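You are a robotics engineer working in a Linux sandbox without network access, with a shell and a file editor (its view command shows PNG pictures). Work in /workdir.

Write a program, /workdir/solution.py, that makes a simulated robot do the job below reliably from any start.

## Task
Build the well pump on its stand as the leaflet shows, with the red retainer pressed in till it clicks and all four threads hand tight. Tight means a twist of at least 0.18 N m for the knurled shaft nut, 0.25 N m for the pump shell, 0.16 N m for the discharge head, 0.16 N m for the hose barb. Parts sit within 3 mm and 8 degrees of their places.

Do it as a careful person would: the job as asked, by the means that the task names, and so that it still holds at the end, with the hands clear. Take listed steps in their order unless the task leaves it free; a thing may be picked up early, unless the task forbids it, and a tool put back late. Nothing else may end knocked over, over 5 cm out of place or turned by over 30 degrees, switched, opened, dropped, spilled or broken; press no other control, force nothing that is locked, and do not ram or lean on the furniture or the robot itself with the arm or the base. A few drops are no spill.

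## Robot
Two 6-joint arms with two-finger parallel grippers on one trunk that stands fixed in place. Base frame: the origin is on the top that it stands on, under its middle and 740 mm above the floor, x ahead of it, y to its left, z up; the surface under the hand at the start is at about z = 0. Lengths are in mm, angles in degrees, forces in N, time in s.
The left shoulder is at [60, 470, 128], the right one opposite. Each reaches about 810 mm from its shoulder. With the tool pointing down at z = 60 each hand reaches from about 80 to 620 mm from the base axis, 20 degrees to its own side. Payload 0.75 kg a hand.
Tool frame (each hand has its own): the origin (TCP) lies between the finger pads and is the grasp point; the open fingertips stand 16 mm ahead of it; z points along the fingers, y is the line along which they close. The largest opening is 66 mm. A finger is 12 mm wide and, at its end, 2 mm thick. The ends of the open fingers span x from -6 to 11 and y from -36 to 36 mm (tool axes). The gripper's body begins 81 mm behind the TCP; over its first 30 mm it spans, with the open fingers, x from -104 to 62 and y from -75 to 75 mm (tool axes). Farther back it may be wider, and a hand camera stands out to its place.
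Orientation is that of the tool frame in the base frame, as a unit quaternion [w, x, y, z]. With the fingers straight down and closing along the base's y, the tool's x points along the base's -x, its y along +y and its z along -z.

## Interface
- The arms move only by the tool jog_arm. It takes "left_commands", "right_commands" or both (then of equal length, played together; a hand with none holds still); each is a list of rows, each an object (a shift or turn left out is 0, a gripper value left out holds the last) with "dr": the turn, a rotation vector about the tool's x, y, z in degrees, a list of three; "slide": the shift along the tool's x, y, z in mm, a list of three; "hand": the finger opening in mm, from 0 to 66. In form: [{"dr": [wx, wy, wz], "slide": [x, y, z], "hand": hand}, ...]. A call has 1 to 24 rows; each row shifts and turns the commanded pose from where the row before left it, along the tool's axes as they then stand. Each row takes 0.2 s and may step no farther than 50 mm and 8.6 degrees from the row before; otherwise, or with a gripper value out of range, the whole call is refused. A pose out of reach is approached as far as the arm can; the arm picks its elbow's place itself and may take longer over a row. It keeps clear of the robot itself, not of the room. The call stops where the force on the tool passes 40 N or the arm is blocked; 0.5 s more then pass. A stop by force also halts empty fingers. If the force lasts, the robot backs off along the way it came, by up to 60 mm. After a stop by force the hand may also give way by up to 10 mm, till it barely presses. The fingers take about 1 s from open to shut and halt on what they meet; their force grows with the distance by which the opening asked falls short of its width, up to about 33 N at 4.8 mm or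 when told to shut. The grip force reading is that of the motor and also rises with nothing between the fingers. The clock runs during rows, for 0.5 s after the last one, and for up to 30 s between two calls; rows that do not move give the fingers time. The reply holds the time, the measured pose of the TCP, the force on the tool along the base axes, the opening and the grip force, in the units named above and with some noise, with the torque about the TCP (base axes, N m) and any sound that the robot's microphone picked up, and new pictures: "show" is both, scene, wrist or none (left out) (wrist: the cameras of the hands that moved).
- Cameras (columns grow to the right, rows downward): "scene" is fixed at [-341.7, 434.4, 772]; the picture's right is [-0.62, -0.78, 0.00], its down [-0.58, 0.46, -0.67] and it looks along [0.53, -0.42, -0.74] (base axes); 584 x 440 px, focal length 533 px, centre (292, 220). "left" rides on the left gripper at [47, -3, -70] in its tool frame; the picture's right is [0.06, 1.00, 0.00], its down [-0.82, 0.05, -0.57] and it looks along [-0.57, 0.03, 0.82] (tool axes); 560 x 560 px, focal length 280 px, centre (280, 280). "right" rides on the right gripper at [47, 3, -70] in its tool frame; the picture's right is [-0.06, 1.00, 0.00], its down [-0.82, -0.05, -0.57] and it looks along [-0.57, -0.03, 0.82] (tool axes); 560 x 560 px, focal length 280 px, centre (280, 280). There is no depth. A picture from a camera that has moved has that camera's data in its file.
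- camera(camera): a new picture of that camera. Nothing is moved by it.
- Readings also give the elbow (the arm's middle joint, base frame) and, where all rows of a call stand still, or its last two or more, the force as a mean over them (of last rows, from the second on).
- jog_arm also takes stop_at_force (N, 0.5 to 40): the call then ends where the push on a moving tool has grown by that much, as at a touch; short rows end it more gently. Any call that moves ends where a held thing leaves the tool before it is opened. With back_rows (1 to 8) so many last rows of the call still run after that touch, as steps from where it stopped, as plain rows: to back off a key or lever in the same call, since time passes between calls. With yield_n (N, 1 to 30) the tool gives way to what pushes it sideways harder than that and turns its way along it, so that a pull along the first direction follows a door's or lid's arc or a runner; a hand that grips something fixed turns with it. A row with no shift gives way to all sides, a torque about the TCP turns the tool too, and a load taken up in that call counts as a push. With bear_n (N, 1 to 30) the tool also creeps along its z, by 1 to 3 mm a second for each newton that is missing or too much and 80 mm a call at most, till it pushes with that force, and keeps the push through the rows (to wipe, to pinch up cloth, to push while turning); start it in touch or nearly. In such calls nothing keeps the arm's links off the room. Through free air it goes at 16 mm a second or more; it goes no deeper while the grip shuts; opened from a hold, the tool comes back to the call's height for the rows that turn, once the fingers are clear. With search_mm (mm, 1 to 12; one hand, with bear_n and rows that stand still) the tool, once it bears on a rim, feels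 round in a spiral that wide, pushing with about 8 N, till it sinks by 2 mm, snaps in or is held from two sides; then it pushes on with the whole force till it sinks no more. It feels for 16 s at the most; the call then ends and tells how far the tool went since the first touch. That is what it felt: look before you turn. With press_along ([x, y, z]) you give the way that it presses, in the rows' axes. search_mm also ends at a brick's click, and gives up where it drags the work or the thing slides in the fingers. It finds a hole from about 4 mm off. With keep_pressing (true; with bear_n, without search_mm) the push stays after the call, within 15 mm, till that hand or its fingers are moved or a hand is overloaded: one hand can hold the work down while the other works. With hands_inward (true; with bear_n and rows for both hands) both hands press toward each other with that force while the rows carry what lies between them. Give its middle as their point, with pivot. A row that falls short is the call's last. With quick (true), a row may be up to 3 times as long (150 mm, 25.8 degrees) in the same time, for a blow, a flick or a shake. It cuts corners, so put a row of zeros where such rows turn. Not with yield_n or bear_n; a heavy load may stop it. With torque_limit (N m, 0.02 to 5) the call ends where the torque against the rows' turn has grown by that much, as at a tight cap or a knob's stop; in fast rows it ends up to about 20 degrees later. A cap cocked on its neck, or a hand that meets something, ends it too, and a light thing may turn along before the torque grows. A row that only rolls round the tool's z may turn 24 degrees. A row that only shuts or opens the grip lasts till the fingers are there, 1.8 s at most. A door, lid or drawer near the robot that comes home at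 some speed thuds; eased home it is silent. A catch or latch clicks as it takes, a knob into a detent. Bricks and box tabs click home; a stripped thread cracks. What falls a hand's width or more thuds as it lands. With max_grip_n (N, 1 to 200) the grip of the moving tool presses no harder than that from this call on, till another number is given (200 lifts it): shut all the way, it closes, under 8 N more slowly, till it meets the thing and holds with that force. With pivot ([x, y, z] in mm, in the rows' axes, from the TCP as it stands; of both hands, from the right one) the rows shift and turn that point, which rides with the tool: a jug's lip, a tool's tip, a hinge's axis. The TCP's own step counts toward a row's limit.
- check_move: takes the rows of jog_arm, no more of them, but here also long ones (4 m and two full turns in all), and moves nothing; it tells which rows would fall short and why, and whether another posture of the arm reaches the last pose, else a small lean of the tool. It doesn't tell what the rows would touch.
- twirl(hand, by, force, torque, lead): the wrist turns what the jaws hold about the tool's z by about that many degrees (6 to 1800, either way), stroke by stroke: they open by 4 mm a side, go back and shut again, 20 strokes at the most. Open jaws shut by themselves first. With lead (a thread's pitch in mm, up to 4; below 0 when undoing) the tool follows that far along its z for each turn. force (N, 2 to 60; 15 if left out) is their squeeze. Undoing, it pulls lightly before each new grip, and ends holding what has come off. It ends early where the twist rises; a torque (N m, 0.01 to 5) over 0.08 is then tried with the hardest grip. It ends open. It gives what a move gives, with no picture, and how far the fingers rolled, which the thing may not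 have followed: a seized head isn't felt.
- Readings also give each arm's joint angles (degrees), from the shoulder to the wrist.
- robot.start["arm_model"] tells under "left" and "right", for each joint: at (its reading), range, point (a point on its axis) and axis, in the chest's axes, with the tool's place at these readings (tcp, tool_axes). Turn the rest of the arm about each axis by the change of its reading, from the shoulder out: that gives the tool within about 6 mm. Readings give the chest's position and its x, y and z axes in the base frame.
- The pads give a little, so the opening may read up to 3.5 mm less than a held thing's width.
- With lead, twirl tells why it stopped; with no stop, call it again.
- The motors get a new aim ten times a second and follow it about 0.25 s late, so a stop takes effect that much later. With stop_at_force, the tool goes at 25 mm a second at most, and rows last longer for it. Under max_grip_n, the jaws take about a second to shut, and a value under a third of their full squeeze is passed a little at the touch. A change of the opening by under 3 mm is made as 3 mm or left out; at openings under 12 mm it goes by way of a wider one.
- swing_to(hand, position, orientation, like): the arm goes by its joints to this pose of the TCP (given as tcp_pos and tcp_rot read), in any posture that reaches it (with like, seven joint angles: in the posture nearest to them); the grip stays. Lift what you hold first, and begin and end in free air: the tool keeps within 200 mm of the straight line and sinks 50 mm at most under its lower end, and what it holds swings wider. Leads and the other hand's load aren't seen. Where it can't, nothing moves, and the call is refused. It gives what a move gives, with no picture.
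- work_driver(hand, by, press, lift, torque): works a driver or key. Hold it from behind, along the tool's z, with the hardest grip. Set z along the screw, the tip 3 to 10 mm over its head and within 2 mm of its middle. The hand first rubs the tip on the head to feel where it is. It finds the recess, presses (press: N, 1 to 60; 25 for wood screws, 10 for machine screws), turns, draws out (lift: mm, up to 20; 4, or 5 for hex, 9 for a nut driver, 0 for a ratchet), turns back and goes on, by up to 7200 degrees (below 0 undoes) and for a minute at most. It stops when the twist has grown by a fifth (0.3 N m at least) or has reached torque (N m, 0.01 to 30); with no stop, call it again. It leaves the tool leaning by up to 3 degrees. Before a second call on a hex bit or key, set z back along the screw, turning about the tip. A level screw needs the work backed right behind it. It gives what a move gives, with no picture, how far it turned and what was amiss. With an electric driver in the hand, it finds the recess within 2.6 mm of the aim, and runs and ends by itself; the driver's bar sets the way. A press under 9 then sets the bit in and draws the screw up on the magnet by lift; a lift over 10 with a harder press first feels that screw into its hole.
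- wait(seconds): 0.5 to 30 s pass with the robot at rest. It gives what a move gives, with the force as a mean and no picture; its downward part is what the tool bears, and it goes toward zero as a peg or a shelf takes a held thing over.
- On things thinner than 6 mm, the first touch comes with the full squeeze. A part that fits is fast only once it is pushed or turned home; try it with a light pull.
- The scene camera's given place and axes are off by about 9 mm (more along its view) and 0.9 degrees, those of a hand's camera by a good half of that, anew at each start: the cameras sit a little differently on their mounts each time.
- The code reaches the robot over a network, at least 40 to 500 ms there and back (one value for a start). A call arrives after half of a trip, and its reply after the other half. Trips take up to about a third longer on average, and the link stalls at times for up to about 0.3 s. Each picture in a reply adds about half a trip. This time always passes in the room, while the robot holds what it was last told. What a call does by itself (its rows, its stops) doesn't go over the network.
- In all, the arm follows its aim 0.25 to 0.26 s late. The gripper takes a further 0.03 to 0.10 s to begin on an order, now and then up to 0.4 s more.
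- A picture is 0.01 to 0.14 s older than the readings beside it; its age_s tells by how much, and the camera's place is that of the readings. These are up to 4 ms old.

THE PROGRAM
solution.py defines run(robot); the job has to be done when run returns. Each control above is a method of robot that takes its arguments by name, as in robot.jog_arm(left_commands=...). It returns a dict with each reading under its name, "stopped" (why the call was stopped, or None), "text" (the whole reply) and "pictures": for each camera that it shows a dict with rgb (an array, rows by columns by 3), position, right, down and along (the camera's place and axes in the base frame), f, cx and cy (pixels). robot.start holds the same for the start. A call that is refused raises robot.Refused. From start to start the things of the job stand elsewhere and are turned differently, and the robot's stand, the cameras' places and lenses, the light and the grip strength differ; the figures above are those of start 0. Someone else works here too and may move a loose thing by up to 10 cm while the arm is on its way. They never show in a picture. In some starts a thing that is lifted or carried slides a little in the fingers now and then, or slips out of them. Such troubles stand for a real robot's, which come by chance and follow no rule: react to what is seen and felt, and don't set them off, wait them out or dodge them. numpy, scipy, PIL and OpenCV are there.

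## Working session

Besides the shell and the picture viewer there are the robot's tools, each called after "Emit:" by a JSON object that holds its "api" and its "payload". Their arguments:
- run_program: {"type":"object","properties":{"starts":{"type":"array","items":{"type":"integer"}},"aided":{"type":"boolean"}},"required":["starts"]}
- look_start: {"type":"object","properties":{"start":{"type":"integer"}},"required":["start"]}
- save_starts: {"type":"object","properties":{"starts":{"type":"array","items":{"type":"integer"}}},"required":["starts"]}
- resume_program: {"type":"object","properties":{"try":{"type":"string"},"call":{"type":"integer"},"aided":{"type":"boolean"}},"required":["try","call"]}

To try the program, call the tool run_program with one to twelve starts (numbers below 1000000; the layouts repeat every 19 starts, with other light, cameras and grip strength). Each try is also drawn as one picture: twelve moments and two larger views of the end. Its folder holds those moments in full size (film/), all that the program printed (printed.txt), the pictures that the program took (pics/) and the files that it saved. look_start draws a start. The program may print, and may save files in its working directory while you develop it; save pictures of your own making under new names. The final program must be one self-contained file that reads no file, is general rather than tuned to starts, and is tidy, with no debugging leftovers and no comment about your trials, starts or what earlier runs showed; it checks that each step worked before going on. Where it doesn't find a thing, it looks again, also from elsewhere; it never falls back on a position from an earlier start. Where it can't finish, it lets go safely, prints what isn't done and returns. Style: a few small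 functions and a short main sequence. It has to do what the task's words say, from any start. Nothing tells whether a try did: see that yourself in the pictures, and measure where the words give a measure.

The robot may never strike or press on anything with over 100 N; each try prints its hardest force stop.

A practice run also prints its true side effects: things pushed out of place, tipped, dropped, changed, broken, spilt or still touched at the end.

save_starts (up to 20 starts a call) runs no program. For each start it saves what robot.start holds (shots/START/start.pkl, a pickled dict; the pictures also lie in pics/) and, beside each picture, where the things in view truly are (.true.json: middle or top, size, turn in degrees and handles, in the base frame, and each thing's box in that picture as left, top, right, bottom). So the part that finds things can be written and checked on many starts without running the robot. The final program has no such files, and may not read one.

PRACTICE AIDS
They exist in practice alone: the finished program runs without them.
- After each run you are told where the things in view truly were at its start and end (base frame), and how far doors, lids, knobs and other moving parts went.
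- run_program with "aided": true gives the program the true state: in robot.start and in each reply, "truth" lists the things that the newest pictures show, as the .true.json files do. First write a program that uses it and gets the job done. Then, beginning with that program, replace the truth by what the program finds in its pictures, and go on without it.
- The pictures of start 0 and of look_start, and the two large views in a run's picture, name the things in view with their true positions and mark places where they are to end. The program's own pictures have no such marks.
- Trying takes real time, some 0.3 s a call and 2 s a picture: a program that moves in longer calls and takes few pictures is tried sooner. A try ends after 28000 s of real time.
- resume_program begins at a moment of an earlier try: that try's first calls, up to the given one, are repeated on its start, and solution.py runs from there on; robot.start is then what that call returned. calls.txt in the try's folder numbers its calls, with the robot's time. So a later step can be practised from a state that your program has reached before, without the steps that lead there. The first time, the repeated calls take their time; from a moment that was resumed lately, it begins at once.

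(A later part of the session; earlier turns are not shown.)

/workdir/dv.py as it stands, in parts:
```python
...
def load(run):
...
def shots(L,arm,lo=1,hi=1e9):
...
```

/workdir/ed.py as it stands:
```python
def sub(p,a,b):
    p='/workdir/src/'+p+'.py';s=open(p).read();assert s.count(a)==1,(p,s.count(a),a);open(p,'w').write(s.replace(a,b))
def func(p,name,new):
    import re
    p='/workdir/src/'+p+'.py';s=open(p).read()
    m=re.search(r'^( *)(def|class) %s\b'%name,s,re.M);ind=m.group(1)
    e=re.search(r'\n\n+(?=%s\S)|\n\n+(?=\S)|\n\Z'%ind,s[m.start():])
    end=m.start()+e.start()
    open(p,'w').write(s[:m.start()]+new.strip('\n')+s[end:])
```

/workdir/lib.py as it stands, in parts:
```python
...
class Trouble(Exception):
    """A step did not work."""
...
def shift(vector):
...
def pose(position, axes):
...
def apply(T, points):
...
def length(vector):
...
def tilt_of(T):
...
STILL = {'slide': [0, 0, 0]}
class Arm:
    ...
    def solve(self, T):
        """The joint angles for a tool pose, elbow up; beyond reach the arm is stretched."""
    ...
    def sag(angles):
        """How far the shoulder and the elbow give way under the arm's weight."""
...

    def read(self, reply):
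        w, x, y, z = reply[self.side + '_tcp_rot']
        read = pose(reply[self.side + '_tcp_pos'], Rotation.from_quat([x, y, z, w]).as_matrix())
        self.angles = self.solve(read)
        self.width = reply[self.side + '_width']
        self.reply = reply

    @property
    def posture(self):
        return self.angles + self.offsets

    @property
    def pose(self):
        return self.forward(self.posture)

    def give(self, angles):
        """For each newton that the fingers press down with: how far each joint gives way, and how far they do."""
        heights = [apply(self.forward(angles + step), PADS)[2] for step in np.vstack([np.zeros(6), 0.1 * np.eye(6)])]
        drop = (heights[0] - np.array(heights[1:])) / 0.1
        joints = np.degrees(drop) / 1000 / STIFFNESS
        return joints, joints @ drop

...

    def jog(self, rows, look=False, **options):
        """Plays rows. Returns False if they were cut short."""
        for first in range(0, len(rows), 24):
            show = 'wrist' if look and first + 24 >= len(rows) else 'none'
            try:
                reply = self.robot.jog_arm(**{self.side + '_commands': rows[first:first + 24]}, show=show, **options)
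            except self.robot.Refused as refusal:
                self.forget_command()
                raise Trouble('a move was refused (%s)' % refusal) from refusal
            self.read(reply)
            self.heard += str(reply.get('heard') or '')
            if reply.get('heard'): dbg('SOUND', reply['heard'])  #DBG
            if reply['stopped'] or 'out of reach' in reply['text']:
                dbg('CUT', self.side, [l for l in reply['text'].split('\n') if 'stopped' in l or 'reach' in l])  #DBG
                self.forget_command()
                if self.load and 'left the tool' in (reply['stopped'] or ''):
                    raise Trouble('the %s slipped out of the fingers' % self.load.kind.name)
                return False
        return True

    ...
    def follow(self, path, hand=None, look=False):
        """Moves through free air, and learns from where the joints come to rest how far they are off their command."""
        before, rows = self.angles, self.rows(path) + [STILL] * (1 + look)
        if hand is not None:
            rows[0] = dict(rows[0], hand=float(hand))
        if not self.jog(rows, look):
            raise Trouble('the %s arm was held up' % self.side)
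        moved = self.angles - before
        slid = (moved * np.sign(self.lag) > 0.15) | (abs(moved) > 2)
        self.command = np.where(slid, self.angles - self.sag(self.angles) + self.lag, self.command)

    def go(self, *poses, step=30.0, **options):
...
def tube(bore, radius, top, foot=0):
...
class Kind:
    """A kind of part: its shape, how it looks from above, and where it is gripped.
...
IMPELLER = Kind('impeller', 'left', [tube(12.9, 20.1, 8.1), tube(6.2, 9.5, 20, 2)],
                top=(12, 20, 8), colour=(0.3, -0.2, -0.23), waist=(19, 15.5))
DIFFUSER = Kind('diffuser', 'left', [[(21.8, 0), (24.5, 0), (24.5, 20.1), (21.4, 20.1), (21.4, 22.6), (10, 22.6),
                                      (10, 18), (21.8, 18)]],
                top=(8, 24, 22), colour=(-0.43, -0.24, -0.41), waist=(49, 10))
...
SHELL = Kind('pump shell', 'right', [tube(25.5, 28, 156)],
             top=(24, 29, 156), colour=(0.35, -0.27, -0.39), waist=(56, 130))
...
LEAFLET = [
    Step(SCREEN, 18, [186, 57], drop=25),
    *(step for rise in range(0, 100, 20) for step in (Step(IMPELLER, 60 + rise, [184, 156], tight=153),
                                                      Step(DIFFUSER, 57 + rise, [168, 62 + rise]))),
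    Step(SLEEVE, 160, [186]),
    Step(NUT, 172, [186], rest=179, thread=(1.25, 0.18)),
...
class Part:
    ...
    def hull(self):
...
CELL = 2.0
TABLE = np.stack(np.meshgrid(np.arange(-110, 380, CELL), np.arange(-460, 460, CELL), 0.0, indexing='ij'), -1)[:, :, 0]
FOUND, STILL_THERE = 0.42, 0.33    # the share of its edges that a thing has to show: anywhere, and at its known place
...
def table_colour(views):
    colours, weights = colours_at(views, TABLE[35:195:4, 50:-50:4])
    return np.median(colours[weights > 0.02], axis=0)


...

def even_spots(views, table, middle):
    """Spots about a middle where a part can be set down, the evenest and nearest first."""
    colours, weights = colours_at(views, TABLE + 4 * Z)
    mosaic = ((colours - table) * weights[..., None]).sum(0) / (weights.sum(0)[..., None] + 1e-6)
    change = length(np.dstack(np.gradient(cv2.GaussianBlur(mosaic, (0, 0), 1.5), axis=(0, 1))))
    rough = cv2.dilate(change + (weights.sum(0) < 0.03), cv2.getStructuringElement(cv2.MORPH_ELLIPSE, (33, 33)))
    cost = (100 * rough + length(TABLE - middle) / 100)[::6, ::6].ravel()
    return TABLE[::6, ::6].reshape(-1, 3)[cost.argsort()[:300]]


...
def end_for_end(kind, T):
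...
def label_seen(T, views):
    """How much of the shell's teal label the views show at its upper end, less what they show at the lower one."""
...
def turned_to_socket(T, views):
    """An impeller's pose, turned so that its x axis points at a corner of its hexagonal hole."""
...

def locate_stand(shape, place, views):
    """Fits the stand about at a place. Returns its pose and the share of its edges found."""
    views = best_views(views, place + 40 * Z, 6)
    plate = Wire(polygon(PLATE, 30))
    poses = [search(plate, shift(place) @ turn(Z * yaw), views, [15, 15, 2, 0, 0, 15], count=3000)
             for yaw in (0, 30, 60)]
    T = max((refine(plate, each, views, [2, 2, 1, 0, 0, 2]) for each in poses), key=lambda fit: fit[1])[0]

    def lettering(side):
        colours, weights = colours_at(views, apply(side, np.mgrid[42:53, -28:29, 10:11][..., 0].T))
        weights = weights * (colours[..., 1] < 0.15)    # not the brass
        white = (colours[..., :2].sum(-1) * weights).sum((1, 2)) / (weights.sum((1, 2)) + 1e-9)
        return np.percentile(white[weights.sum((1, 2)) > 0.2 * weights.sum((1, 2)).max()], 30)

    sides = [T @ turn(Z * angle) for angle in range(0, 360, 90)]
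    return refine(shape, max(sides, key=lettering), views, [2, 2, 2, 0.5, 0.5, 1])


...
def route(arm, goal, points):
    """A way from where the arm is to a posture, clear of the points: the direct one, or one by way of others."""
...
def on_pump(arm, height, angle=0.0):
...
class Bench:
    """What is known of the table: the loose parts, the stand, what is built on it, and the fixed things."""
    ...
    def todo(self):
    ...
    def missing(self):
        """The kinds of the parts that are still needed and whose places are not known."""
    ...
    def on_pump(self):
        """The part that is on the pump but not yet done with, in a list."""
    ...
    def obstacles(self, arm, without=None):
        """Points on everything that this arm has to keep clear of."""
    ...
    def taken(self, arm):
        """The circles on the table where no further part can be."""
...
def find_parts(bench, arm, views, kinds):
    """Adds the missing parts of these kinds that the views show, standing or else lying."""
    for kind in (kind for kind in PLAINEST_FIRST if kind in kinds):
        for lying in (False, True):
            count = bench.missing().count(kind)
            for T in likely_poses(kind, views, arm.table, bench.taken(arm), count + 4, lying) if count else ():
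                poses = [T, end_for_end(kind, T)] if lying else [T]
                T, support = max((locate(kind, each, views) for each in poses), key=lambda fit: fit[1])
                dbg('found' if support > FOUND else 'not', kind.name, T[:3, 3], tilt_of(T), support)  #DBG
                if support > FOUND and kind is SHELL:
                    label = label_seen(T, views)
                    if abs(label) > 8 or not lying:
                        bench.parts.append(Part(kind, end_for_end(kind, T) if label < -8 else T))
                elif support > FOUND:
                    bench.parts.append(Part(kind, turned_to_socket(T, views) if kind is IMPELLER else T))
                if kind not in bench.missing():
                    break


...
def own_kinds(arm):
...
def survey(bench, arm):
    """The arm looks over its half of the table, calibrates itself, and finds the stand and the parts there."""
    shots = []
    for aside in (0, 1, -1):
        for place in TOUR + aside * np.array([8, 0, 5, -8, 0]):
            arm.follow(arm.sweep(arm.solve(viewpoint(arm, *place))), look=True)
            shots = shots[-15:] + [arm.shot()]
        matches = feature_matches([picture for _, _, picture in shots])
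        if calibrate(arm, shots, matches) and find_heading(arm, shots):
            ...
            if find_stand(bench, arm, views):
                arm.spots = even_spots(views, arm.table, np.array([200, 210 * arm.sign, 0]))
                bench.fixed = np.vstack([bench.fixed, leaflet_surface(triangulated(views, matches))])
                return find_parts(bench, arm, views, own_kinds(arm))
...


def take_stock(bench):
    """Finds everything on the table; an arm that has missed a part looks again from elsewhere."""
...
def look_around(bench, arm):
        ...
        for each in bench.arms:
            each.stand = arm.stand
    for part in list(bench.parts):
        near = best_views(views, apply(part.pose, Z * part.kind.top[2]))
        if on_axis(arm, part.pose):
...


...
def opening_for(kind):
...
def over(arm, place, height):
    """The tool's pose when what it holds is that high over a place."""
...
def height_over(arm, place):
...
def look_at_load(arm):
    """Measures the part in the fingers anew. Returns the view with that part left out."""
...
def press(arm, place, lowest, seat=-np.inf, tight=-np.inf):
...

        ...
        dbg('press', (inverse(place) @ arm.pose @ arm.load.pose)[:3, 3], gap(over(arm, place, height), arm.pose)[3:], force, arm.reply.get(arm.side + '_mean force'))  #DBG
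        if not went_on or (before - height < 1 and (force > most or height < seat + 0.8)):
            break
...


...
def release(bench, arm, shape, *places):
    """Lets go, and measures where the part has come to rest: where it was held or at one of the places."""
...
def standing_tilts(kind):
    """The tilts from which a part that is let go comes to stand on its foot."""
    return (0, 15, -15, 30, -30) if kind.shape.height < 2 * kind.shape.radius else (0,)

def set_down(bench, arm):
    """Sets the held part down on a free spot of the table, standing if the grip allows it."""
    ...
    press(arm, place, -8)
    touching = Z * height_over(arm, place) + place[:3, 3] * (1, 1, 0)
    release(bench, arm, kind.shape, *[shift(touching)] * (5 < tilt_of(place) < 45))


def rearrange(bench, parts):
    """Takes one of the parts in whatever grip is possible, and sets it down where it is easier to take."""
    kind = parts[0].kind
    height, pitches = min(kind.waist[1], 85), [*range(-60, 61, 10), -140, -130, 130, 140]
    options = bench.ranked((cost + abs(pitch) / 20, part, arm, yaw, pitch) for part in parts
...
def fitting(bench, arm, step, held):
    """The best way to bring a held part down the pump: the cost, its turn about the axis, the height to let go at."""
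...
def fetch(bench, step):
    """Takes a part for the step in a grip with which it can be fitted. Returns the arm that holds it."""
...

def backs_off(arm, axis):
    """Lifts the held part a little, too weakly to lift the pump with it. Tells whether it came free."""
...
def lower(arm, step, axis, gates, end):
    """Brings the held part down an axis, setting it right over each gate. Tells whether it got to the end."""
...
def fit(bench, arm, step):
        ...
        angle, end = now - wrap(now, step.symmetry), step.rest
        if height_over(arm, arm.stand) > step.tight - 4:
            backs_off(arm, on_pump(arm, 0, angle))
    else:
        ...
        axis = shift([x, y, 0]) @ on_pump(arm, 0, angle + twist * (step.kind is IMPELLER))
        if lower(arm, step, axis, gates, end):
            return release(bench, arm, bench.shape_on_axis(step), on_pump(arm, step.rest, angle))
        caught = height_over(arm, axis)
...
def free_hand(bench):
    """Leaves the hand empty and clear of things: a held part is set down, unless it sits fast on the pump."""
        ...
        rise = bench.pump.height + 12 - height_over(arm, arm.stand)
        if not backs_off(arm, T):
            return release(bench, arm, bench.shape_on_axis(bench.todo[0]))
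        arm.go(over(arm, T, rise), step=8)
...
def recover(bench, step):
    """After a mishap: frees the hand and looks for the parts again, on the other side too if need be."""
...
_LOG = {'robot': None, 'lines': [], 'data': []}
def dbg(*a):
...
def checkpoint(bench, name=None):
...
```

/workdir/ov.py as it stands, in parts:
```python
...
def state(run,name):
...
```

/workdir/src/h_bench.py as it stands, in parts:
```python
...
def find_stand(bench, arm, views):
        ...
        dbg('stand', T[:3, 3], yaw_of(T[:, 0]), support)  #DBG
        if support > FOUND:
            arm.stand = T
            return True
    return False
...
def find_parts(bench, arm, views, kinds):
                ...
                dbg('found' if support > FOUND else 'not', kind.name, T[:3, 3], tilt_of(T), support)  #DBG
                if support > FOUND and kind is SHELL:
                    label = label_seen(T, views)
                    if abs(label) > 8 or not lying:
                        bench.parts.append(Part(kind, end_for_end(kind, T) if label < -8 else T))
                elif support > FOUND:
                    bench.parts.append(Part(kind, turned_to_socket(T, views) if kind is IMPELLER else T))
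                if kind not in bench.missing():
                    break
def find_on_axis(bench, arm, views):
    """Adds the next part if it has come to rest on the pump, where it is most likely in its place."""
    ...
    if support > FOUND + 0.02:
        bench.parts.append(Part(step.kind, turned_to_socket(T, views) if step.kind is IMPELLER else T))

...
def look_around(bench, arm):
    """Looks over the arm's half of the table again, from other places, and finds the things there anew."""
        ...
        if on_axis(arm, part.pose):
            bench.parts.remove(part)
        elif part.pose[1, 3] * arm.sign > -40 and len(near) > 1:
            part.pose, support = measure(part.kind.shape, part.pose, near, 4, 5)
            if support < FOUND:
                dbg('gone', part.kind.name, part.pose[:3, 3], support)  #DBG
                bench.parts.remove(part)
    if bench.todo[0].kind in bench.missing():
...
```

View /workdir/tmp/a.png

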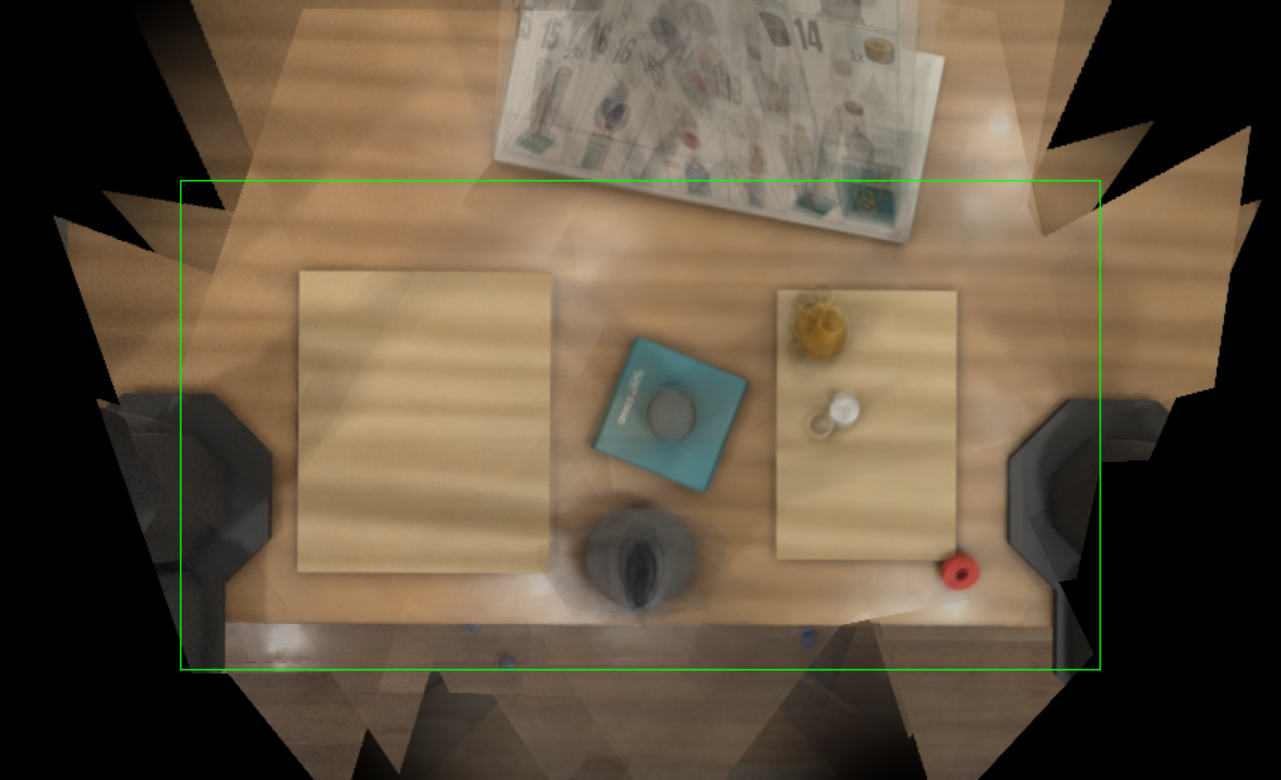

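```bash
cd /workdir && cat > tmp/e43.py <<'EOF'
from ed import *
sub('i_hand','if kind.shape.height < 2 * kind.shape.radius else','if kind.shape.height < 2.5 * kind.shape.radius else')
sub('f_find',"np.arange(-110, 380, CELL), np.arange(-460, 460, CELL), 0.0","np.arange(-110, 520, CELL), np.arange(-540, 540, CELL), 0.0")
sub('f_find',"TABLE[35:195:4, 50:-50:4]","TABLE[35:195:4, 90:-90:4]")
sub('f_find',"length(TABLE - middle) / 100","length(TABLE - middle) / 50")
sub('h_bench',"bench.taken(arm), count + 4, lying)","bench.taken(arm), count + 6, lying)")
sub('h_bench',"""                arm.spots = even_spots(views, arm.table, np.array([200, 210 * arm.sign, 0]))
""","""                arm.spots = even_spots(arm, views)
""")
sub('h_bench',"""            each.stand = arm.stand
""","""            each.stand = arm.stand
    arm.spots = even_spots(arm, views)
""")
sub('f_find','''def even_spots(views, table, middle):
    """Spots about a middle where a part can be set down, the evenest and nearest first."""''','''def even_spots(arm, views):
    """Spots where the arm can set a part down, the evenest and handiest first."""''')
sub('f_find',"mosaic = ((colours - table) *","mosaic = ((colours - arm.table) *")
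sub('f_find',"length(TABLE - middle) / 50","length(TABLE - (200, 210 * arm.sign, 0)) / 50")
# a jammed part is let go
sub('j_build','''def backs_off(arm, axis):''','''def in_tight_fit(arm, step):
    """Whether the held part is so far into its tight fit that a pull on it would drag the stand."""
    return height_over(arm, arm.stand) < step.tight - 4


def backs_off(arm, axis):''')
sub('j_build',"        if height_over(arm, arm.stand) > step.tight - 4:\n","        if not in_tight_fit(arm, step):\n")
sub('j_build',"        if lower(arm, step, axis, gates, end):\n","        if lower(arm, step, axis, gates, end) or in_tight_fit(arm, step):\n")
sub('j_build',"        if not backs_off(arm, T):\n","        if in_tight_fit(arm, bench.todo[0]) or not backs_off(arm, T):\n")
# relearn
sub('b_arm','''        moved = self.angles - before
        slid = (moved * np.sign(self.lag) > 0.15) | (abs(moved) > 2)
        self.command = np.where(slid, self.angles - self.sag(self.angles) + self.lag, self.command)
''','''        moved = self.angles - before
        self.learn_command((moved * np.sign(self.lag) > 0.15) | (abs(moved) > 2))
''')
sub('b_arm','''    def jog(self, rows''','''    def learn_command(self, joints=True):
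        """Takes it that nothing but their friction and weight keeps these joints from their command."""
        self.command = np.where(joints, self.angles - self.sag(self.angles) + self.lag, self.command)
        self.push = np.zeros(6)

    def jog(self, rows''')
sub('b_arm','''    @property
    def twist(self):''','''    @property
    def pressure(self):
        """The force with which the tool presses down."""
        return self.reply[self.side + '_contact_force'][2]

    @property
    def twist(self):''')
sub('i_hand','''        if not went_on or (before - height < 1''','''        if went_on and force > 4 and arm.pressure < 2:    # it lags behind without touching anything
            arm.learn_command()
            force = 0.0
        elif not went_on or (before - height < 1''')
EOF
PYTHONPATH=. python tmp/e43.py && sed -i 's/^TABLE = .*/TABLE = np.mgrid[-110:520:CELL, -540:540:CELL, 0:1][..., 0].transpose(1, 2, 0)/' src/f_find.py && cat > e5.py <<'EOF'
_travel = Bench.travel
def drop(bench, arm, step):
    """carry toward the pump and let go on the way"""
    _, angle, end = fitting(bench, arm, step, arm.load.pose)
    goal = over(arm, on_pump(arm, 0, angle), bench.pump.height + 12)
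    path = route(arm, arm.solve(goal), bench.obstacles(arm))
    k = int(RNG.integers(0, min(9, len(path) - 2)))
    if k: arm.follow(path[:k])
    dbg('DROP', step.kind.name, (arm.pose @ arm.load.pose)[:3, 3])
    arm.jog([{'hand': float(opening_for(step.kind))}, STILL, STILL])
def _harness(robot):
    global RNG
    bench = Bench(robot)
    RNG = np.random.default_rng(int(abs(robot.start['left_tcp_pos'][0] + robot.start['right_tcp_pos'][1]) * 10))
    take_stock(bench)
    res = []
    for i in RNG.permutation([0, 1, 2, 11, 12, 13, 14, 15, 16, 17]):
        step = LEAFLET[i]; bench.done = LEAFLET[:i]
        checkpoint(bench)
        dropped = False; ok = False
        for mishaps in range(7):
            bench.mishaps = max(mishaps - 1, 0)
            try:
                if mishaps: recover(bench, step)
                if step.kind in bench.missing(): raise Trouble('missing')
                if dropped and step.kind in (IMPELLER, DIFFUSER):
                    others = [p for p in bench.parts if p.kind is step.kind and id(p) in known]
                    for p in others: p.kind, p.was = Kind('x', 'left', [tube(0, step.kind.shape.radius, 22)], None, None, None), p.kind
                try:
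                    arm = fetch(bench, step)
                finally:
                    for p in bench.parts: p.kind = getattr(p, 'was', p.kind)
                if not dropped:
                    keepalive = list(bench.parts); known = {id(p) for p in keepalive}
                    drop(bench, arm, step); dropped = True
                    raise Trouble('dropped')
                look_at_load(arm)
                dbg('RECOVERED', step.kind.name, mishaps)
                set_down(bench, arm); ok = True
                break
            except Trouble as t:
                dbg('TROUBLE', t)
        res.append('%s %s%d' % (step.kind.name[-5:], 'ok' if ok else 'FAIL', mishaps))
        if not ok:
            with suppress(Trouble): free_hand(bench)
    print(', '.join(res))
run = _harness
EOF
python build.py -x e5.py && cat > tmp/t3.py <<'EOF'
import sys,time; sys.path.insert(0,'/workdir')
from ov import *
import lib
lib._LOG['echo']=False
for run in sys.argv[1:]:
    L,b=state(run,'s0');old=list(b.parts);b.parts=[];t=time.time()
    for arm,lo,hi in((b.arms[0],3,12),(b.arms[1],13,22)):
        views=[f() for f in shots(L,arm,lo,hi).values()]
        tc=table_colour(views)
        find_parts(b,arm,views,own_kinds(arm))
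        print(arm.side,tc-arm.table,even_spots(arm,views)[:3,:2].tolist(),end=' ')
    print(run,len(old),len(b.parts),max(min(length(p.pose[:3,3]-q.pose[:3,3]) for q in b.parts if q.kind is p.kind) for p in old).round(1),'%.0fs'%(time.time()-t))
print(TABLE.shape,TABLE[0,0],TABLE[-1,-1])
EOF
OMP_NUM_THREADS=1 python tmp/t3.py runs/041_start42 runs/041_start43 runs/041_start49
```

```text
right [0. 0. 0.] [[106.0, -84.0], [94.0, -84.0], [106.0, -72.0]] left [0. 0. 0.] [[226.0, 288.0], [238.0, 288.0], [130.0, 132.0]] runs/041_start42 18 18 0.4 7s
right [0. 0. 0.] [[154.0, -252.0], [154.0, -240.0], [166.0, -228.0]] left [0. 0. 0.] [[166.0, 132.0], [166.0, 144.0], [322.0, 168.0]] runs/041_start43 18 18 1.9 7s
right [0. 0. 0.] [[154.0, -228.0], [142.0, -240.0], [130.0, -240.0]] left [0. 0. 0.] [[322.0, 252.0], [94.0, 276.0], [82.0, 276.0]] runs/041_start49 18 18 1.2 9s
(315, 540, 3) [-110. -540.    0.] [518. 538.   0.]
```

Emit:
{"api": "run_program", "payload": {"starts": [19,21,22,24,26,28], "aided": true}}

```text
start 19: the program ran to its end; ended at 152 s after 53 calls; force stops 0; side effects: wp nut is still touched; picture: runs/042_start19/film.png
truly, at the start (base frame, mm): pump stand middle [195.0, -36.0, 93.0], turned -82.0 degrees; impeller middle [95.0, 284.0, 18.0], turned 66.0 degrees; diffuser middle [243.0, 352.0, 17.0], turned 162.0 degrees; impeller middle [97.0, 215.0, 18.0], turned -90.0 degrees; diffuser middle [247.0, 215.0, 19.0], turned -90.0 degrees; impeller middle [114.0, 119.0, 18.0], turned 12.0 degrees; diffuser middle [247.0, 133.0, 19.0], turned -90.0 degrees; impeller middle [29.0, 321.0, 18.0], turned -173.0 degrees; diffuser middle [173.0, 297.0, 19.0], turned -90.0 degrees; impeller middle [23.0, 215.0, 18.0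], turned -90.0 degrees; diffuser middle [173.0, 215.0, 19.0], turned -90.0 degrees; inlet screen middle [61.0, -181.0, 21.0], turned -61.0 degrees; bearing sleeve middle [173.0, 160.0, 14.0], turned 19.0 degrees; valve poppet middle [129.0, -181.0, 29.0], turned -89.0 degrees; knurled shaft nut middle [-12.0, 127.0, 14.0], turned 169.0 degrees; pump shell middle [220.0, -269.0, 86.0], turned -89.0 degrees
truly, at the end (base frame, mm): pump stand middle [195.0, -36.0, 93.0], turned -82.0 degrees; impeller middle [95.0, 284.0, 18.0], turned 66.0 degrees; diffuser middle [243.0, 352.0, 17.0], turned 162.0 degrees; impeller middle [97.0, 215.0, 18.0], turned -90.0 degrees; diffuser middle [247.0, 215.0, 19.0], turned -90.0 degrees; impeller middle [114.0, 119.0, 18.0], turned 12.0 degrees; diffuser middle [247.0, 133.0, 19.0], turned -90.0 degrees; impeller middle [29.0, 321.0, 18.0], turned -173.0 degrees; diffuser middle [173.0, 297.0, 19.0], turned -90.0 degrees; impeller middle [23.0, 215.0, 18.0], turned -90.0 degrees; diffuser middle [173.0, 215.0, 19.0], turned -90.0 degrees; inlet screen middle [61.0, -181.0, 21.0], turned -61.0 degrees; bearing sleeve middle [173.0, 160.0, 14.0], turned 19.0 degrees; valve poppet middle [129.0, -181.0, 29.0], turned -89.0 degrees; knurled shaft nut middle [372.0, 240.0, 6.0], turned 67.0 degrees; pump shell middle [220.0, -269.0, 86.0], turned -89.0 degrees
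, *[shift(touching)] * (5 < tilt_of(place) < 45))
                                     ~~~~~~~~~~~~~~~~~~^~~~~~~~~~~~~~~~~~~~~~~~~~~
TypeError: can't multiply sequence by non-int of type 'numpy.bool'

start 21: the program ran to its end; ended at 839 s after 222 calls; force stops 0; side effects: wp screen is still touched; picture: runs/042_start21/film.png
truly, at the start (base frame, mm): pump stand middle [186.0, -30.0, 93.0], turned -158.0 degrees; impeller middle [87.0, 317.0, 18.0], turned 131.0 degrees; diffuser middle [271.0, 321.0, 19.0], turned -152.0 degrees; impeller middle [96.0, 216.0, 18.0], turned -91.0 degrees; diffuser middle [246.0, 214.0, 19.0], turned -91.0 degrees; impeller middle [95.0, 134.0, 18.0], turned -91.0 degrees; diffuser middle [237.0, 110.0, 19.0], turned 146.0 degrees; impeller middle [22.0, 325.0, 18.0], turned -89.0 degrees; diffuser middle [163.0, 308.0, 19.0], turned -2.0 degrees; impeller middle [22.0, 216.0, 18.0], turned -91.0 degrees; diffuser middle [183.0, 236.0, 19.0], turned 178.0 degrees; inlet screen middle [-20.0, -186.0, 18.0], turned -105.0 degrees; bearing sleeve middle [148.0, 148.0, 14.0], turned 105.0 degrees; valve poppet middle [165.0, -190.0, 29.0], turned 139.0 degrees; knurled shaft nut middle [43.0, 126.0, 14.0], turned 37.0 degrees; pump shell middle [225.0, -270.0, 86.0], turned -90.0 degrees
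truly, at the end (base frame, mm): pump stand middle [186.0, -30.0, 93.0], turned -158.0 degrees; impeller middle [87.0, 317.0, 18.0], turned 131.0 degrees; diffuser middle [271.0, 321.0, 19.0], turned -152.0 degrees; impeller middle [96.0, 216.0, 18.0], turned -91.0 degrees; diffuser middle [246.0, 214.0, 19.0], turned -91.0 degrees; impeller middle [95.0, 134.0, 18.0], turned -91.0 degrees; diffuser middle [237.0, 110.0, 19.0], turned 146.0 degrees; impeller middle [22.0, 325.0, 18.0], turned -89.0 degrees; diffuser middle [163.0, 308.0, 19.0], turned -2.0 degrees; impeller middle [22.0, 216.0, 18.0], turned -91.0 degrees; diffuser middle [183.0, 236.0, 19.0], turned 178.0 degrees; inlet screen middle [222.0, -271.0, 21.0], turned -124.0 degrees; bearing sleeve middle [148.0, 148.0, 14.0], turned 105.0 degrees; valve poppet middle [165.0, -190.0, 29.0], turned 139.0 degrees; knurled shaft nut middle [43.0, 126.0, 14.0], turned 37.0 degrees; pump shell middle [340.0, -6.0, 28.0], turned -179.0 degrees
, *[shift(touching)] * (5 < tilt_of(place) < 45))
                                     ~~~~~~~~~~~~~~~~~~^~~~~~~~~~~~~~~~~~~~~~~~~~~
TypeError: can't multiply sequence by non-int of type 'numpy.bool'

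start 22: the program ran to its end; ended at 167 s after 55 calls; force stops 0; side effects: wp nut is still touched; picture: runs/042_start22/film.png
truly, at the start (base frame, mm): pump stand middle [208.0, -32.0, 93.0], turned 163.0 degrees; impeller middle [113.0, 314.0, 18.0], turned 172.0 degrees; diffuser middle [180.0, 367.0, 11.0], turned 1.0 degrees; impeller middle [97.0, 215.0, 18.0], turned -90.0 degrees; diffuser middle [247.0, 215.0, 19.0], turned -90.0 degrees; impeller middle [77.0, 148.0, 18.0], turned 117.0 degrees; diffuser middle [258.0, 131.0, 19.0], turned 145.0 degrees; impeller middle [27.0, 327.0, 18.0], turned -78.0 degrees; diffuser middle [173.0, 297.0, 19.0], turned -90.0 degrees; impeller middle [40.0, 210.0, 18.0], turned 85.0 degrees; diffuser middle [173.0, 215.0, 19.0], turned -90.0 degrees; inlet screen middle [6.0, -148.0, 19.0], turned -39.0 degrees; bearing sleeve middle [148.0, 144.0, 14.0], turned -65.0 degrees; valve poppet middle [135.0, -180.0, 29.0], turned -90.0 degrees; knurled shaft nut middle [23.0, 133.0, 14.0], turned -90.0 degrees; pump shell middle [225.0, -270.0, 86.0], turned -90.0 degrees
truly, at the end (base frame, mm): pump stand middle [208.0, -32.0, 93.0], turned 163.0 degrees; impeller middle [113.0, 314.0, 18.0], turned 172.0 degrees; diffuser middle [180.0, 367.0, 11.0], turned 1.0 degrees; impeller middle [97.0, 215.0, 18.0], turned -90.0 degrees; diffuser middle [247.0, 215.0, 19.0], turned -90.0 degrees; impeller middle [77.0, 148.0, 18.0], turned 117.0 degrees; diffuser middle [258.0, 131.0, 19.0], turned 145.0 degrees; impeller middle [27.0, 327.0, 18.0], turned -78.0 degrees; diffuser middle [173.0, 297.0, 19.0], turned -90.0 degrees; impeller middle [40.0, 210.0, 18.0], turned 85.0 degrees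; diffuser middle [173.0, 215.0, 19.0], turned -90.0 degrees; inlet screen middle [6.0, -148.0, 19.0], turned -39.0 degrees; bearing sleeve middle [148.0, 144.0, 14.0], turned -65.0 degrees; valve poppet middle [135.0, -180.0, 29.0], turned -90.0 degrees; knurled shaft nut middle [338.0, 213.0, 8.0], turned -82.0 degrees; pump shell middle [225.0, -270.0, 86.0], turned -90.0 degrees
, *[shift(touching)] * (5 < tilt_of(place) < 45))
                                     ~~~~~~~~~~~~~~~~~~^~~~~~~~~~~~~~~~~~~~~~~~~~~
TypeError: can't multiply sequence by non-int of type 'numpy.bool'

start 24: the program ran to its end; ended at 156 s after 57 calls; force stops 0; side effects: wp barb is still touched; picture: runs/042_start24/film.png
truly, at the start (base frame, mm): pump stand middle [154.0, -28.0, 93.0], turned -69.0 degrees; impeller middle [105.0, 270.0, 18.0], turned -133.0 degrees; diffuser middle [247.0, 297.0, 19.0], turned -90.0 degrees; impeller middle [92.0, 201.0, 18.0], turned -61.0 degrees; diffuser middle [247.0, 215.0, 19.0], turned -90.0 degrees; impeller middle [97.0, 133.0, 18.0], turned -90.0 degrees; diffuser middle [360.0, 230.0, 11.0], turned 115.0 degrees; impeller middle [40.0, 285.0, 18.0], turned 1.0 degrees; diffuser middle [173.0, 297.0, 19.0], turned -90.0 degrees; impeller middle [23.0, 215.0, 18.0], turned -90.0 degrees; diffuser middle [173.0, 215.0, 19.0], turned -90.0 degrees; inlet screen middle [-16.0, -159.0, 18.0], turned -180.0 degrees; bearing sleeve middle [211.0, 149.0, 14.0], turned -51.0 degrees; valve poppet middle [135.0, -180.0, 29.0], turned -90.0 degrees; knurled shaft nut middle [-14.0, 151.0, 14.0], turned 101.0 degrees; pump shell middle [225.0, -270.0, 86.0], turned -90.0 degrees
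truly, at the end (base frame, mm): pump stand middle [154.0, -28.0, 93.0], turned -69.0 degrees; impeller middle [105.0, 270.0, 18.0], turned -133.0 degrees; diffuser middle [247.0, 297.0, 19.0], turned -90.0 degrees; impeller middle [92.0, 201.0, 18.0], turned -61.0 degrees; diffuser middle [247.0, 215.0, 19.0], turned -90.0 degrees; impeller middle [97.0, 133.0, 18.0], turned -90.0 degrees; diffuser middle [360.0, 230.0, 11.0], turned 115.0 degrees; impeller middle [40.0, 285.0, 18.0], turned 1.0 degrees; diffuser middle [173.0, 297.0, 19.0], turned -90.0 degrees; impeller middle [23.0, 215.0, 18.0], turned -90.0 degrees; diffuser middle [173.0, 215.0, 19.0], turned -90.0 degrees; inlet screen middle [-16.0, -159.0, 18.0], turned -180.0 degrees; bearing sleeve middle [211.0, 149.0, 14.0], turned -51.0 degrees; valve poppet middle [135.0, -180.0, 29.0], turned -90.0 degrees; knurled shaft nut middle [-14.0, 151.0, 14.0], turned 101.0 degrees; pump shell middle [225.0, -270.0, 86.0], turned -90.0 degrees
, *[shift(touching)] * (5 < tilt_of(place) < 45))
                                     ~~~~~~~~~~~~~~~~~~^~~~~~~~~~~~~~~~~~~~~~~~~~~
TypeError: can't multiply sequence by non-int of type 'numpy.bool'

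start 26: the program ran to its end; ended at 177 s after 56 calls; force stops 0; side effects: wp barb is still touched; picture: runs/042_start26/film.png
truly, at the start (base frame, mm): pump stand middle [144.0, -29.0, 93.0], turned 159.0 degrees; impeller middle [86.0, 272.0, 18.0], turned 169.0 degrees; diffuser middle [293.0, 350.0, 15.0], turned 59.0 degrees; impeller middle [97.0, 215.0, 18.0], turned -90.0 degrees; diffuser middle [247.0, 215.0, 19.0], turned -90.0 degrees; impeller middle [113.0, 109.0, 18.0], turned 17.0 degrees; diffuser middle [263.0, 151.0, 19.0], turned 83.0 degrees; impeller middle [23.0, 297.0, 18.0], turned -90.0 degrees; diffuser middle [173.0, 297.0, 19.0], turned -90.0 degrees; impeller middle [23.0, 215.0, 18.0], turned -90.0 degrees; diffuser middle [181.0, 211.0, 19.0], turned -11.0 degrees; inlet screen middle [-26.0, -198.0, 17.0], turned -69.0 degrees; bearing sleeve middle [164.0, 118.0, 14.0], turned -69.0 degrees; valve poppet middle [148.0, -204.0, 29.0], turned 139.0 degrees; knurled shaft nut middle [23.0, 133.0, 14.0], turned -90.0 degrees; pump shell middle [225.0, -270.0, 86.0], turned -90.0 degrees
truly, at the end (base frame, mm): pump stand middle [144.0, -29.0, 93.0], turned 159.0 degrees; impeller middle [86.0, 272.0, 18.0], turned 169.0 degrees; diffuser middle [293.0, 350.0, 15.0], turned 59.0 degrees; impeller middle [97.0, 215.0, 18.0], turned -90.0 degrees; diffuser middle [247.0, 215.0, 19.0], turned -90.0 degrees; impeller middle [113.0, 109.0, 18.0], turned 17.0 degrees; diffuser middle [263.0, 151.0, 19.0], turned 83.0 degrees; impeller middle [23.0, 297.0, 18.0], turned -90.0 degrees; diffuser middle [173.0, 297.0, 19.0], turned -90.0 degrees; impeller middle [23.0, 215.0, 18.0], turned -90.0 degrees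; diffuser middle [181.0, 211.0, 19.0], turned -11.0 degrees; inlet screen middle [-26.0, -198.0, 17.0], turned -69.0 degrees; bearing sleeve middle [164.0, 118.0, 14.0], turned -69.0 degrees; valve poppet middle [148.0, -204.0, 29.0], turned 139.0 degrees; knurled shaft nut middle [23.0, 133.0, 14.0], turned -90.0 degrees; pump shell middle [225.0, -270.0, 86.0], turned -90.0 degrees
, *[shift(touching)] * (5 < tilt_of(place) < 45))
                                     ~~~~~~~~~~~~~~~~~~^~~~~~~~~~~~~~~~~~~~~~~~~~~
TypeError: can't multiply sequence by non-int of type 'numpy.bool'

start 28: the program ran to its end; ended at 180 s after 57 calls; force stops 0; side effects: wp screen is still touched; picture: runs/042_start28/film.png
truly, at the start (base frame, mm): pump stand middle [176.0, -2.0, 93.0], turned -93.0 degrees; impeller middle [97.0, 297.0, 18.0], turned -90.0 degrees; diffuser middle [291.0, 316.0, 18.0], turned 146.0 degrees; impeller middle [97.0, 215.0, 18.0], turned -90.0 degrees; diffuser middle [247.0, 215.0, 19.0], turned -90.0 degrees; impeller middle [97.0, 133.0, 18.0], turned -90.0 degrees; diffuser middle [235.0, 132.0, 19.0], turned 139.0 degrees; impeller middle [23.0, 297.0, 18.0], turned -90.0 degrees; diffuser middle [173.0, 297.0, 19.0], turned -90.0 degrees; impeller middle [23.0, 215.0, 18.0], turned -90.0 degrees; diffuser middle [173.0, 215.0, 19.0], turned -90.0 degrees; inlet screen middle [75.0, -151.0, 21.0], turned -106.0 degrees; bearing sleeve middle [173.0, 133.0, 14.0], turned -90.0 degrees; valve poppet middle [216.0, -348.0, 21.0], turned 52.0 degrees; knurled shaft nut middle [-12.0, 148.0, 14.0], turned -6.0 degrees; pump shell middle [225.0, -270.0, 86.0], turned -90.0 degrees
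truly, at the end (base frame, mm): pump stand middle [176.0, -2.0, 93.0], turned -93.0 degrees; impeller middle [97.0, 297.0, 18.0], turned -90.0 degrees; diffuser middle [291.0, 316.0, 18.0], turned 146.0 degrees; impeller middle [97.0, 215.0, 18.0], turned -90.0 degrees; diffuser middle [247.0, 215.0, 19.0], turned -90.0 degrees; impeller middle [97.0, 133.0, 18.0], turned -90.0 degrees; diffuser middle [235.0, 132.0, 19.0], turned 139.0 degrees; impeller middle [23.0, 297.0, 18.0], turned -90.0 degrees; diffuser middle [173.0, 297.0, 19.0], turned -90.0 degrees; impeller middle [23.0, 215.0, 18.0], turned -90.0 degrees; diffuser middle [173.0, 215.0, 19.0], turned -90.0 degrees; inlet screen middle [104.0, -227.0, 21.0], turned -148.0 degrees; bearing sleeve middle [173.0, 133.0, 14.0], turned -90.0 degrees; valve poppet middle [216.0, -348.0, 21.0], turned 52.0 degrees; knurled shaft nut middle [-12.0, 148.0, 14.0], turned -6.0 degrees; pump shell middle [225.0, -270.0, 86.0], turned -90.0 degrees
, *[shift(touching)] * (5 < tilt_of(place) < 45))
                                     ~~~~~~~~~~~~~~~~~~^~~~~~~~~~~~~~~~~~~~~~~~~~~
TypeError: can't multiply sequence by non-int of type 'numpy.bool'
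```

```bash
cd /workdir && PYTHONPATH=. python - <<'EOF'
from ed import *
sub('i_hand','''    touching = Z * height_over(arm, place) + place[:3, 3] * (1, 1, 0)
    release(bench, arm, kind.shape, *[shift(touching)] * (5 < tilt_of(place) < 45))
''','''    corners = apply(arm.pose, arm.load.hull())
    release(bench, arm, kind.shape, shift(np.r_[place[:2, 3], corners[:, 2].min()]))
''')
EOF
for s in 19 21 22 24 26 28; do echo "== $s"; grep -v " not \| trim\|press\| stand \|calib\|fingers\|trunk" runs/042_start$s/dbg.txt | awk '/=====/{f=1} f' | cut -c1-140 | head -34; done
```

```text
== 19
22 66s ===== s12 shaft nut
22 66s fetch 3.60
22 66s pick left shaft nut [-11.33 128.95 10.74] 0.00 pitch 10.00
23 78s look shaft nut [ 0.16 -0.37 -0.37 -0.05 0.1 -0. ] 0.71
24 80s look shaft nut [ 0.18 -0.15 -0.64 0.07 0.09 -0. ] 0.76
26 83s gripped 25.50 [-0.64 1.11 0.39 -0.25 0.62 -0.3 ]
27 84s route 15 64
27 84s DROP shaft nut [-11.5 128.44 52.36]
28 86s TROUBLE dropped
42 122s on axis [ -2.76 2.59 172.84] 23.35 0.25
42 122s found shaft nut [ -5.69 140.83 10.23] 0.00 0.72
42 122s fetch 3.60
42 122s pick left shaft nut [ -5.69 140.83 10.23] 0.00 pitch 10.00
43 131s look shaft nut [ 0.72 -0.17 -0.42 -0.21 -0.03 -0. ] 0.74
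44 133s look shaft nut [-0.07 0.02 0.08 0.38 0.34 -0. ] 0.75
45 135s gripped 25.50 [-0.24 0.78 -0.33 0.52 0.28 0.3 ]
47 136s load [-0.86 0.2 0.36 -0.07 -0.42 0.01] 0.80 25.50
47 136s RECOVERED shaft nut 1
47 136s set down [370. 240. -0.5] 0.00
47 136s route 22 150
48 143s load [-0.35 -0.22 -0. 0.19 -0.19 -0.03] 0.76 25.50
53 152s Traceback (most recent call last): File "solution.py", line 1639, in run try: main(robot) ~~~~^^^^^^^ File "solution.py", line 1721,
== 21
22 68s ===== s13 pump shell
22 68s fetch 4.62
22 68s pick right pump shell [ 223.34 -276.16 8.75] 0.00 pitch 20.00
24 80s look pump shell [-1.41 -0.14 -1.01 -0.01 0.34 0. ] 0.68
25 82s look pump shell [ 0.03 0.15 0.1 0.02 -0. -0. ] 0.61
26 84s gripped 54.90 [-0. -1.02 0.63 -0.17 -0.38 -0.06]
28 88s DROP pump shell [ 223.86 -140.05 179.13]
29 89s SOUND thud
29 89s TROUBLE dropped
44 130s on axis [ 2.66 2.64 46.35] 0.39 0.21
44 130s found pump shell [340.66 -92.58 27.72] 90.15 0.70
44 130s label 0
44 130s found pump shell [340.52 63.4 27.38] 89.84 0.71
44 130s label 0
55 177s on axis [ 6.29 31.68 168.13] 28.16 0.19
55 177s found pump shell [340.46 70.14 30.32] 89.64 0.71
55 177s label 0
55 177s found pump shell [340.32 70.32 30.51] 89.73 0.71
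55 177s label 0
55 177s found pump shell [340.14 70.47 30.76] 89.80 0.72
55 177s label 0
55 177s found pump shell [338.46 -50.91 33.94] 93.92 0.43
55 177s label 0
55 177s TROUBLE missing
69 231s on axis [-5.01 -1.6 93.25] 0.69 0.23
69 231s found pump shell [340.12 -86.03 31.3 ] 90.40 0.72
69 231s label 0
69 231s found pump shell [340.12 -85.63 31.21] 90.20 0.74
69 231s label 0
69 231s found pump shell [339.89 70.56 31.05] 89.85 0.74
69 231s label 0
69 231s found pump shell [338.86 -33.82 32.8 ] 92.22 0.45
69 231s label 0
82 286s on axis [-29.75 6.73 65.18] 19.99 0.23
== 22
22 66s ===== s12 shaft nut
22 66s fetch 3.66
22 66s pick left shaft nut [ 22.43 133.64 9.93] 0.00 pitch 10.00
23 80s look shaft nut [-0.33 0.44 -0.93 -0.05 0.14 0. ] 0.74
24 82s look shaft nut [-0.1 -0. -0.14 -0.07 -0.27 0. ] 0.70
26 85s gripped 25.20 [ 0.23 -1.11 -1.18 0.13 0.12 -0.23]
27 86s route 22 245
28 88s DROP shaft nut [ -3.96 177.32 56.25]
29 90s TROUBLE dropped
43 132s on axis [ 1.05 -0.19 173.56] 0.46 0.27
43 132s found shaft nut [-26.73 167.73 15.17] 88.35 0.66
43 132s pick left shaft nut [-26.73 167.73 15.17] 88.35 pitch 60.00
44 144s look shaft nut [-0.87 0.76 -2.05 -0. 0. -0.07] 0.60
45 146s look shaft nut [ 0.04 -0.14 1.14 -0.01 0.08 -0.18] 0.58
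46 148s gripped 25.10 [ 0.92 -1.45 1.42 0.27 0.5 -0.12]
48 149s load [-0.1 0.72 0.12 -0.1 -0.43 0.18] 0.74 25.10
48 149s set down [335.34 216.78 3.14] 15.00
49 156s load [-0.83 0.17 0.58 0.02 -0.02 -0.03] 0.78 25.10
55 166s Traceback (most recent call last): File "solution.py", line 1639, in run try: main(robot) ~~~~^^^^^^^ File "solution.py", line 1712,
== 24
22 66s ===== s17 hose barb
22 66s fetch 4.23
22 66s pick right hose barb [ 226.04 -183.88 9.02] 0.00 pitch 20.00
24 82s look hose barb [-0.2 1.67 1.05 0.21 0.22 0. ] 0.68
25 84s look hose barb [ 0.09 0.2 -0.63 0.18 0.18 0. ] 0.56
27 87s gripped 50.20 [-0.17 1.32 0.29 -0.3 0.17 0.88]
29 90s DROP hose barb [ 231.01 -160.09 115.97]
30 91s SOUND thud
30 91s TROUBLE dropped
45 129s on axis [ -0.63 2.92 217.04] 0.74 0.25
45 129s found hose barb [ 229.83 -169.09 9.51] 0.00 0.66
45 129s fetch 2.78
45 129s pick right hose barb [ 229.83 -169.09 9.51] 0.00 pitch 0.00
46 138s look hose barb [-0.95 0.99 0.92 0.25 0.2 0. ] 0.66
47 140s look hose barb [-0.07 0.19 -0.45 -0.03 -0.18 -0. ] 0.54
49 143s gripped 50.20 [ 0.2 0.58 0.09 -0.14 0.06 0.25]
51 144s load [-0.03 -0.45 -0.24 0.24 -0.43 -0. ] 0.55 50.20
51 144s RECOVERED hose barb 1
51 144s set down [286. -96. -0.5] 0.00
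52 147s load [ 0.63 0.68 -0.11 0.1 -0.09 0. ] 0.61 50.20
57 156s Traceback (most recent call last): File "solution.py", line 1639, in run try: main(robot) ~~~~^^^^^^^ File "solution.py", line 1721,
== 26
22 74s ===== s17 hose barb
22 74s fetch 4.27
22 74s pick right hose barb [ 223.74 -181.59 8.44] 0.00 pitch 20.00
24 88s look hose barb [ 0.07 0.3 -0.09 -0.29 -0.33 0. ] 0.58
25 91s look hose barb [-0.02 0.06 -0.18 0.03 0.04 -0. ] 0.55
26 93s gripped 50.30 [ 0.13 0.21 2.41 0.16 0.19 -0.31]
28 97s DROP hose barb [ 167.34 -124.32 160.6 ]
29 99s TROUBLE dropped
44 142s on axis [ 6.15 8.31 235.43] 15.31 0.26
44 142s found hose barb [ 188.73 -104.42 8.4 ] 16.25 0.55
44 142s fetch 3.43
44 142s pick right hose barb [ 188.73 -104.42 8.4 ] 16.25 pitch 10.00
44 142s route 15 13
46 158s look hose barb [ 0.47 0.57 -1.49 -0.21 0.37 0.12] 0.63
47 160s look hose barb [-0.08 0.09 -0.09 0.03 0.02 -0. ] 0.59
48 163s gripped 48.40 [-0.84 0.34 -0.24 -0.17 -0.14 -0.24]
50 164s load [-0.34 -0.47 -0.33 -0.19 -0.16 0.03] 0.61 48.40
50 164s RECOVERED hose barb 1
50 164s set down [ 226. -180. -0.5] 0.00
51 167s load [-0.13 0.14 0.01 -0.21 0.04 0.04] 0.58 48.40
56 176s Traceback (most recent call last): File "solution.py", line 1639, in run try: main(robot) ~~~~^^^^^^^ File "solution.py", line 1721,
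== 28
22 74s ===== s0 inlet screen
22 74s fetch 20.61
22 74s pick right inlet screen [ 74.51 -150.6 8.6 ] 0.00 pitch 52.00
24 89s look inlet screen [-0.54 -0.65 0.07 -0.08 -0.48 0. ] 0.67
25 92s look inlet screen [ 0.08 0.02 0.02 -0.04 -0.11 -0. ] 0.64
26 93s gripped 54.90 [-0.65 0.59 0.51 -0.07 -0.01 0.1 ]
28 98s DROP inlet screen [ 78.72 -169.4 55. ]
29 100s TROUBLE dropped
44 144s on axis [-0.19 -0.94 15.08] 2.12 0.41
44 144s found inlet screen [ 69.83 -170.92 9.36] 0.00 0.61
44 144s fetch 20.62
44 144s pick right inlet screen [ 69.83 -170.92 9.36] 0.00 pitch 52.00
45 160s look inlet screen [-0.36 -0.94 -0.77 -0.21 -0.44 -0. ] 0.65
46 162s look inlet screen [ 0.03 0.03 0.12 0.09 -0.13 0. ] 0.60
49 167s gripped 53.50 [-0.37 -0.01 0.87 -0.57 0.08 -0.29]
51 168s load [-0.07 0.24 0.33 0.03 -0.2 -0.04] 0.63 53.50
51 168s RECOVERED inlet screen 1
51 168s set down [ 106. -228. -0.5] 0.00
52 171s load [-2.12 -0.83 3.74 0.22 -0.24 -0.29] 0.57 53.50
57 180s Traceback (most recent call last): File "solution.py", line 1639, in run try: main(robot) ~~~~^^^^^^^ File "solution.py", line 1721,
```

```bash
cd /workdir && grep -h " label " runs/04[01]*/dbg.txt | awk '{printf "%s ",$4}'; echo; PYTHONPATH=. python - <<'EOF'
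from ed import *
sub('h_bench','''                if support > FOUND and kind is SHELL:
                    label = label_seen(T, views)
                    if abs(label) > 8 or not lying:
                        bench.parts.append(Part(kind, end_for_end(kind, T) if label < -8 else T))
                elif support > FOUND:
                    bench.parts.append(Part(kind, turned_to_socket(T, views) if kind is IMPELLER else T))
''','''                if support > FOUND:
                    bench.parts.append(Part(kind, oriented(kind, T, views)))
''')
sub('h_bench',"bench.parts.append(Part(step.kind, turned_to_socket(T, views) if step.kind is IMPELLER else T))","bench.parts.append(Part(step.kind, oriented(step.kind, T, views)))")
sub('f_find','''def locate_stand(''','''def oriented(kind, T, views):
    """A part's pose with what its round outline does not tell: the shell's upper end, the turn of an impeller."""
    if kind is SHELL and label_seen(T, views) < -8:
        return end_for_end(kind, T)
    return turned_to_socket(T, views) if kind is IMPELLER else T


def locate_stand(''')
sub('h_bench','''                bench.parts.remove(part)
    if bench.todo[0].kind in bench.missing():
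        find_on_axis(bench, arm, views)
    find_parts(bench, arm, views, own_kinds(arm) + [bench.todo[0].kind])
''','''                bench.parts.remove(part)
            part.pose = oriented(part.kind, part.pose, views)
    find_parts(bench, arm, views, own_kinds(arm) + [bench.todo[0].kind])
    if bench.todo[0].kind in bench.missing():
        find_on_axis(bench, arm, views)
''')
sub('j_build','''        rearrange(bench, parts)
''','''        rearrange(bench, parts)
        if step.kind is SHELL:    # its label may have been hidden as it lay
            look_around(bench, bench.busy)
''')
EOF
python build.py -x e5.py; sed -n '/^def look_around/,$p' src/h_bench.py
```

```text
331 462 -59 337 453 532 550 187 523 -306 413 502 430 435 -219 464 -67 -163 519 190 
def look_around(bench, arm):
    """Looks over the arm's half of the table again, from other places, and finds the things there anew."""
    views = []
    for place in np.vstack([TOUR[:-1], ELSEWHERE]):
        T = viewpoint(arm, *place + CHANCE.uniform(-1, 1, 5) * (20, 20, 0, 15, 5) + (0, 0, 10, 0, 0))
        if awkwardness(arm, [T], FULL_OPEN + 20, bench.obstacles(arm)) < 5:
            bench.travel(arm, T, hand=FULL_OPEN, look=True)
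            views.append(arm.look())
    if not look_at_stand(bench, arm, best_views(views, on_pump(arm, 60)[:3, 3])):
        if not find_stand(bench, arm, views):
            raise Trouble('the stand is not to be seen')
        for each in bench.arms:
            each.stand = arm.stand
    arm.spots = even_spots(arm, views)
    for part in list(bench.parts):
        near = best_views(views, apply(part.pose, Z * part.kind.top[2]))
        if on_axis(arm, part.pose):
            bench.parts.remove(part)
        elif part.pose[1, 3] * arm.sign > -40 and len(near) > 1:
            part.pose, support = measure(part.kind.shape, part.pose, near, 4, 5)
            if support < FOUND:
                dbg('gone', part.kind.name, part.pose[:3, 3], support)  #DBG
                bench.parts.remove(part)
            part.pose = oriented(part.kind, part.pose, views)
    find_parts(bench, arm, views, own_kinds(arm) + [bench.todo[0].kind])
    if bench.todo[0].kind in bench.missing():
        find_on_axis(bench, arm, views)
```

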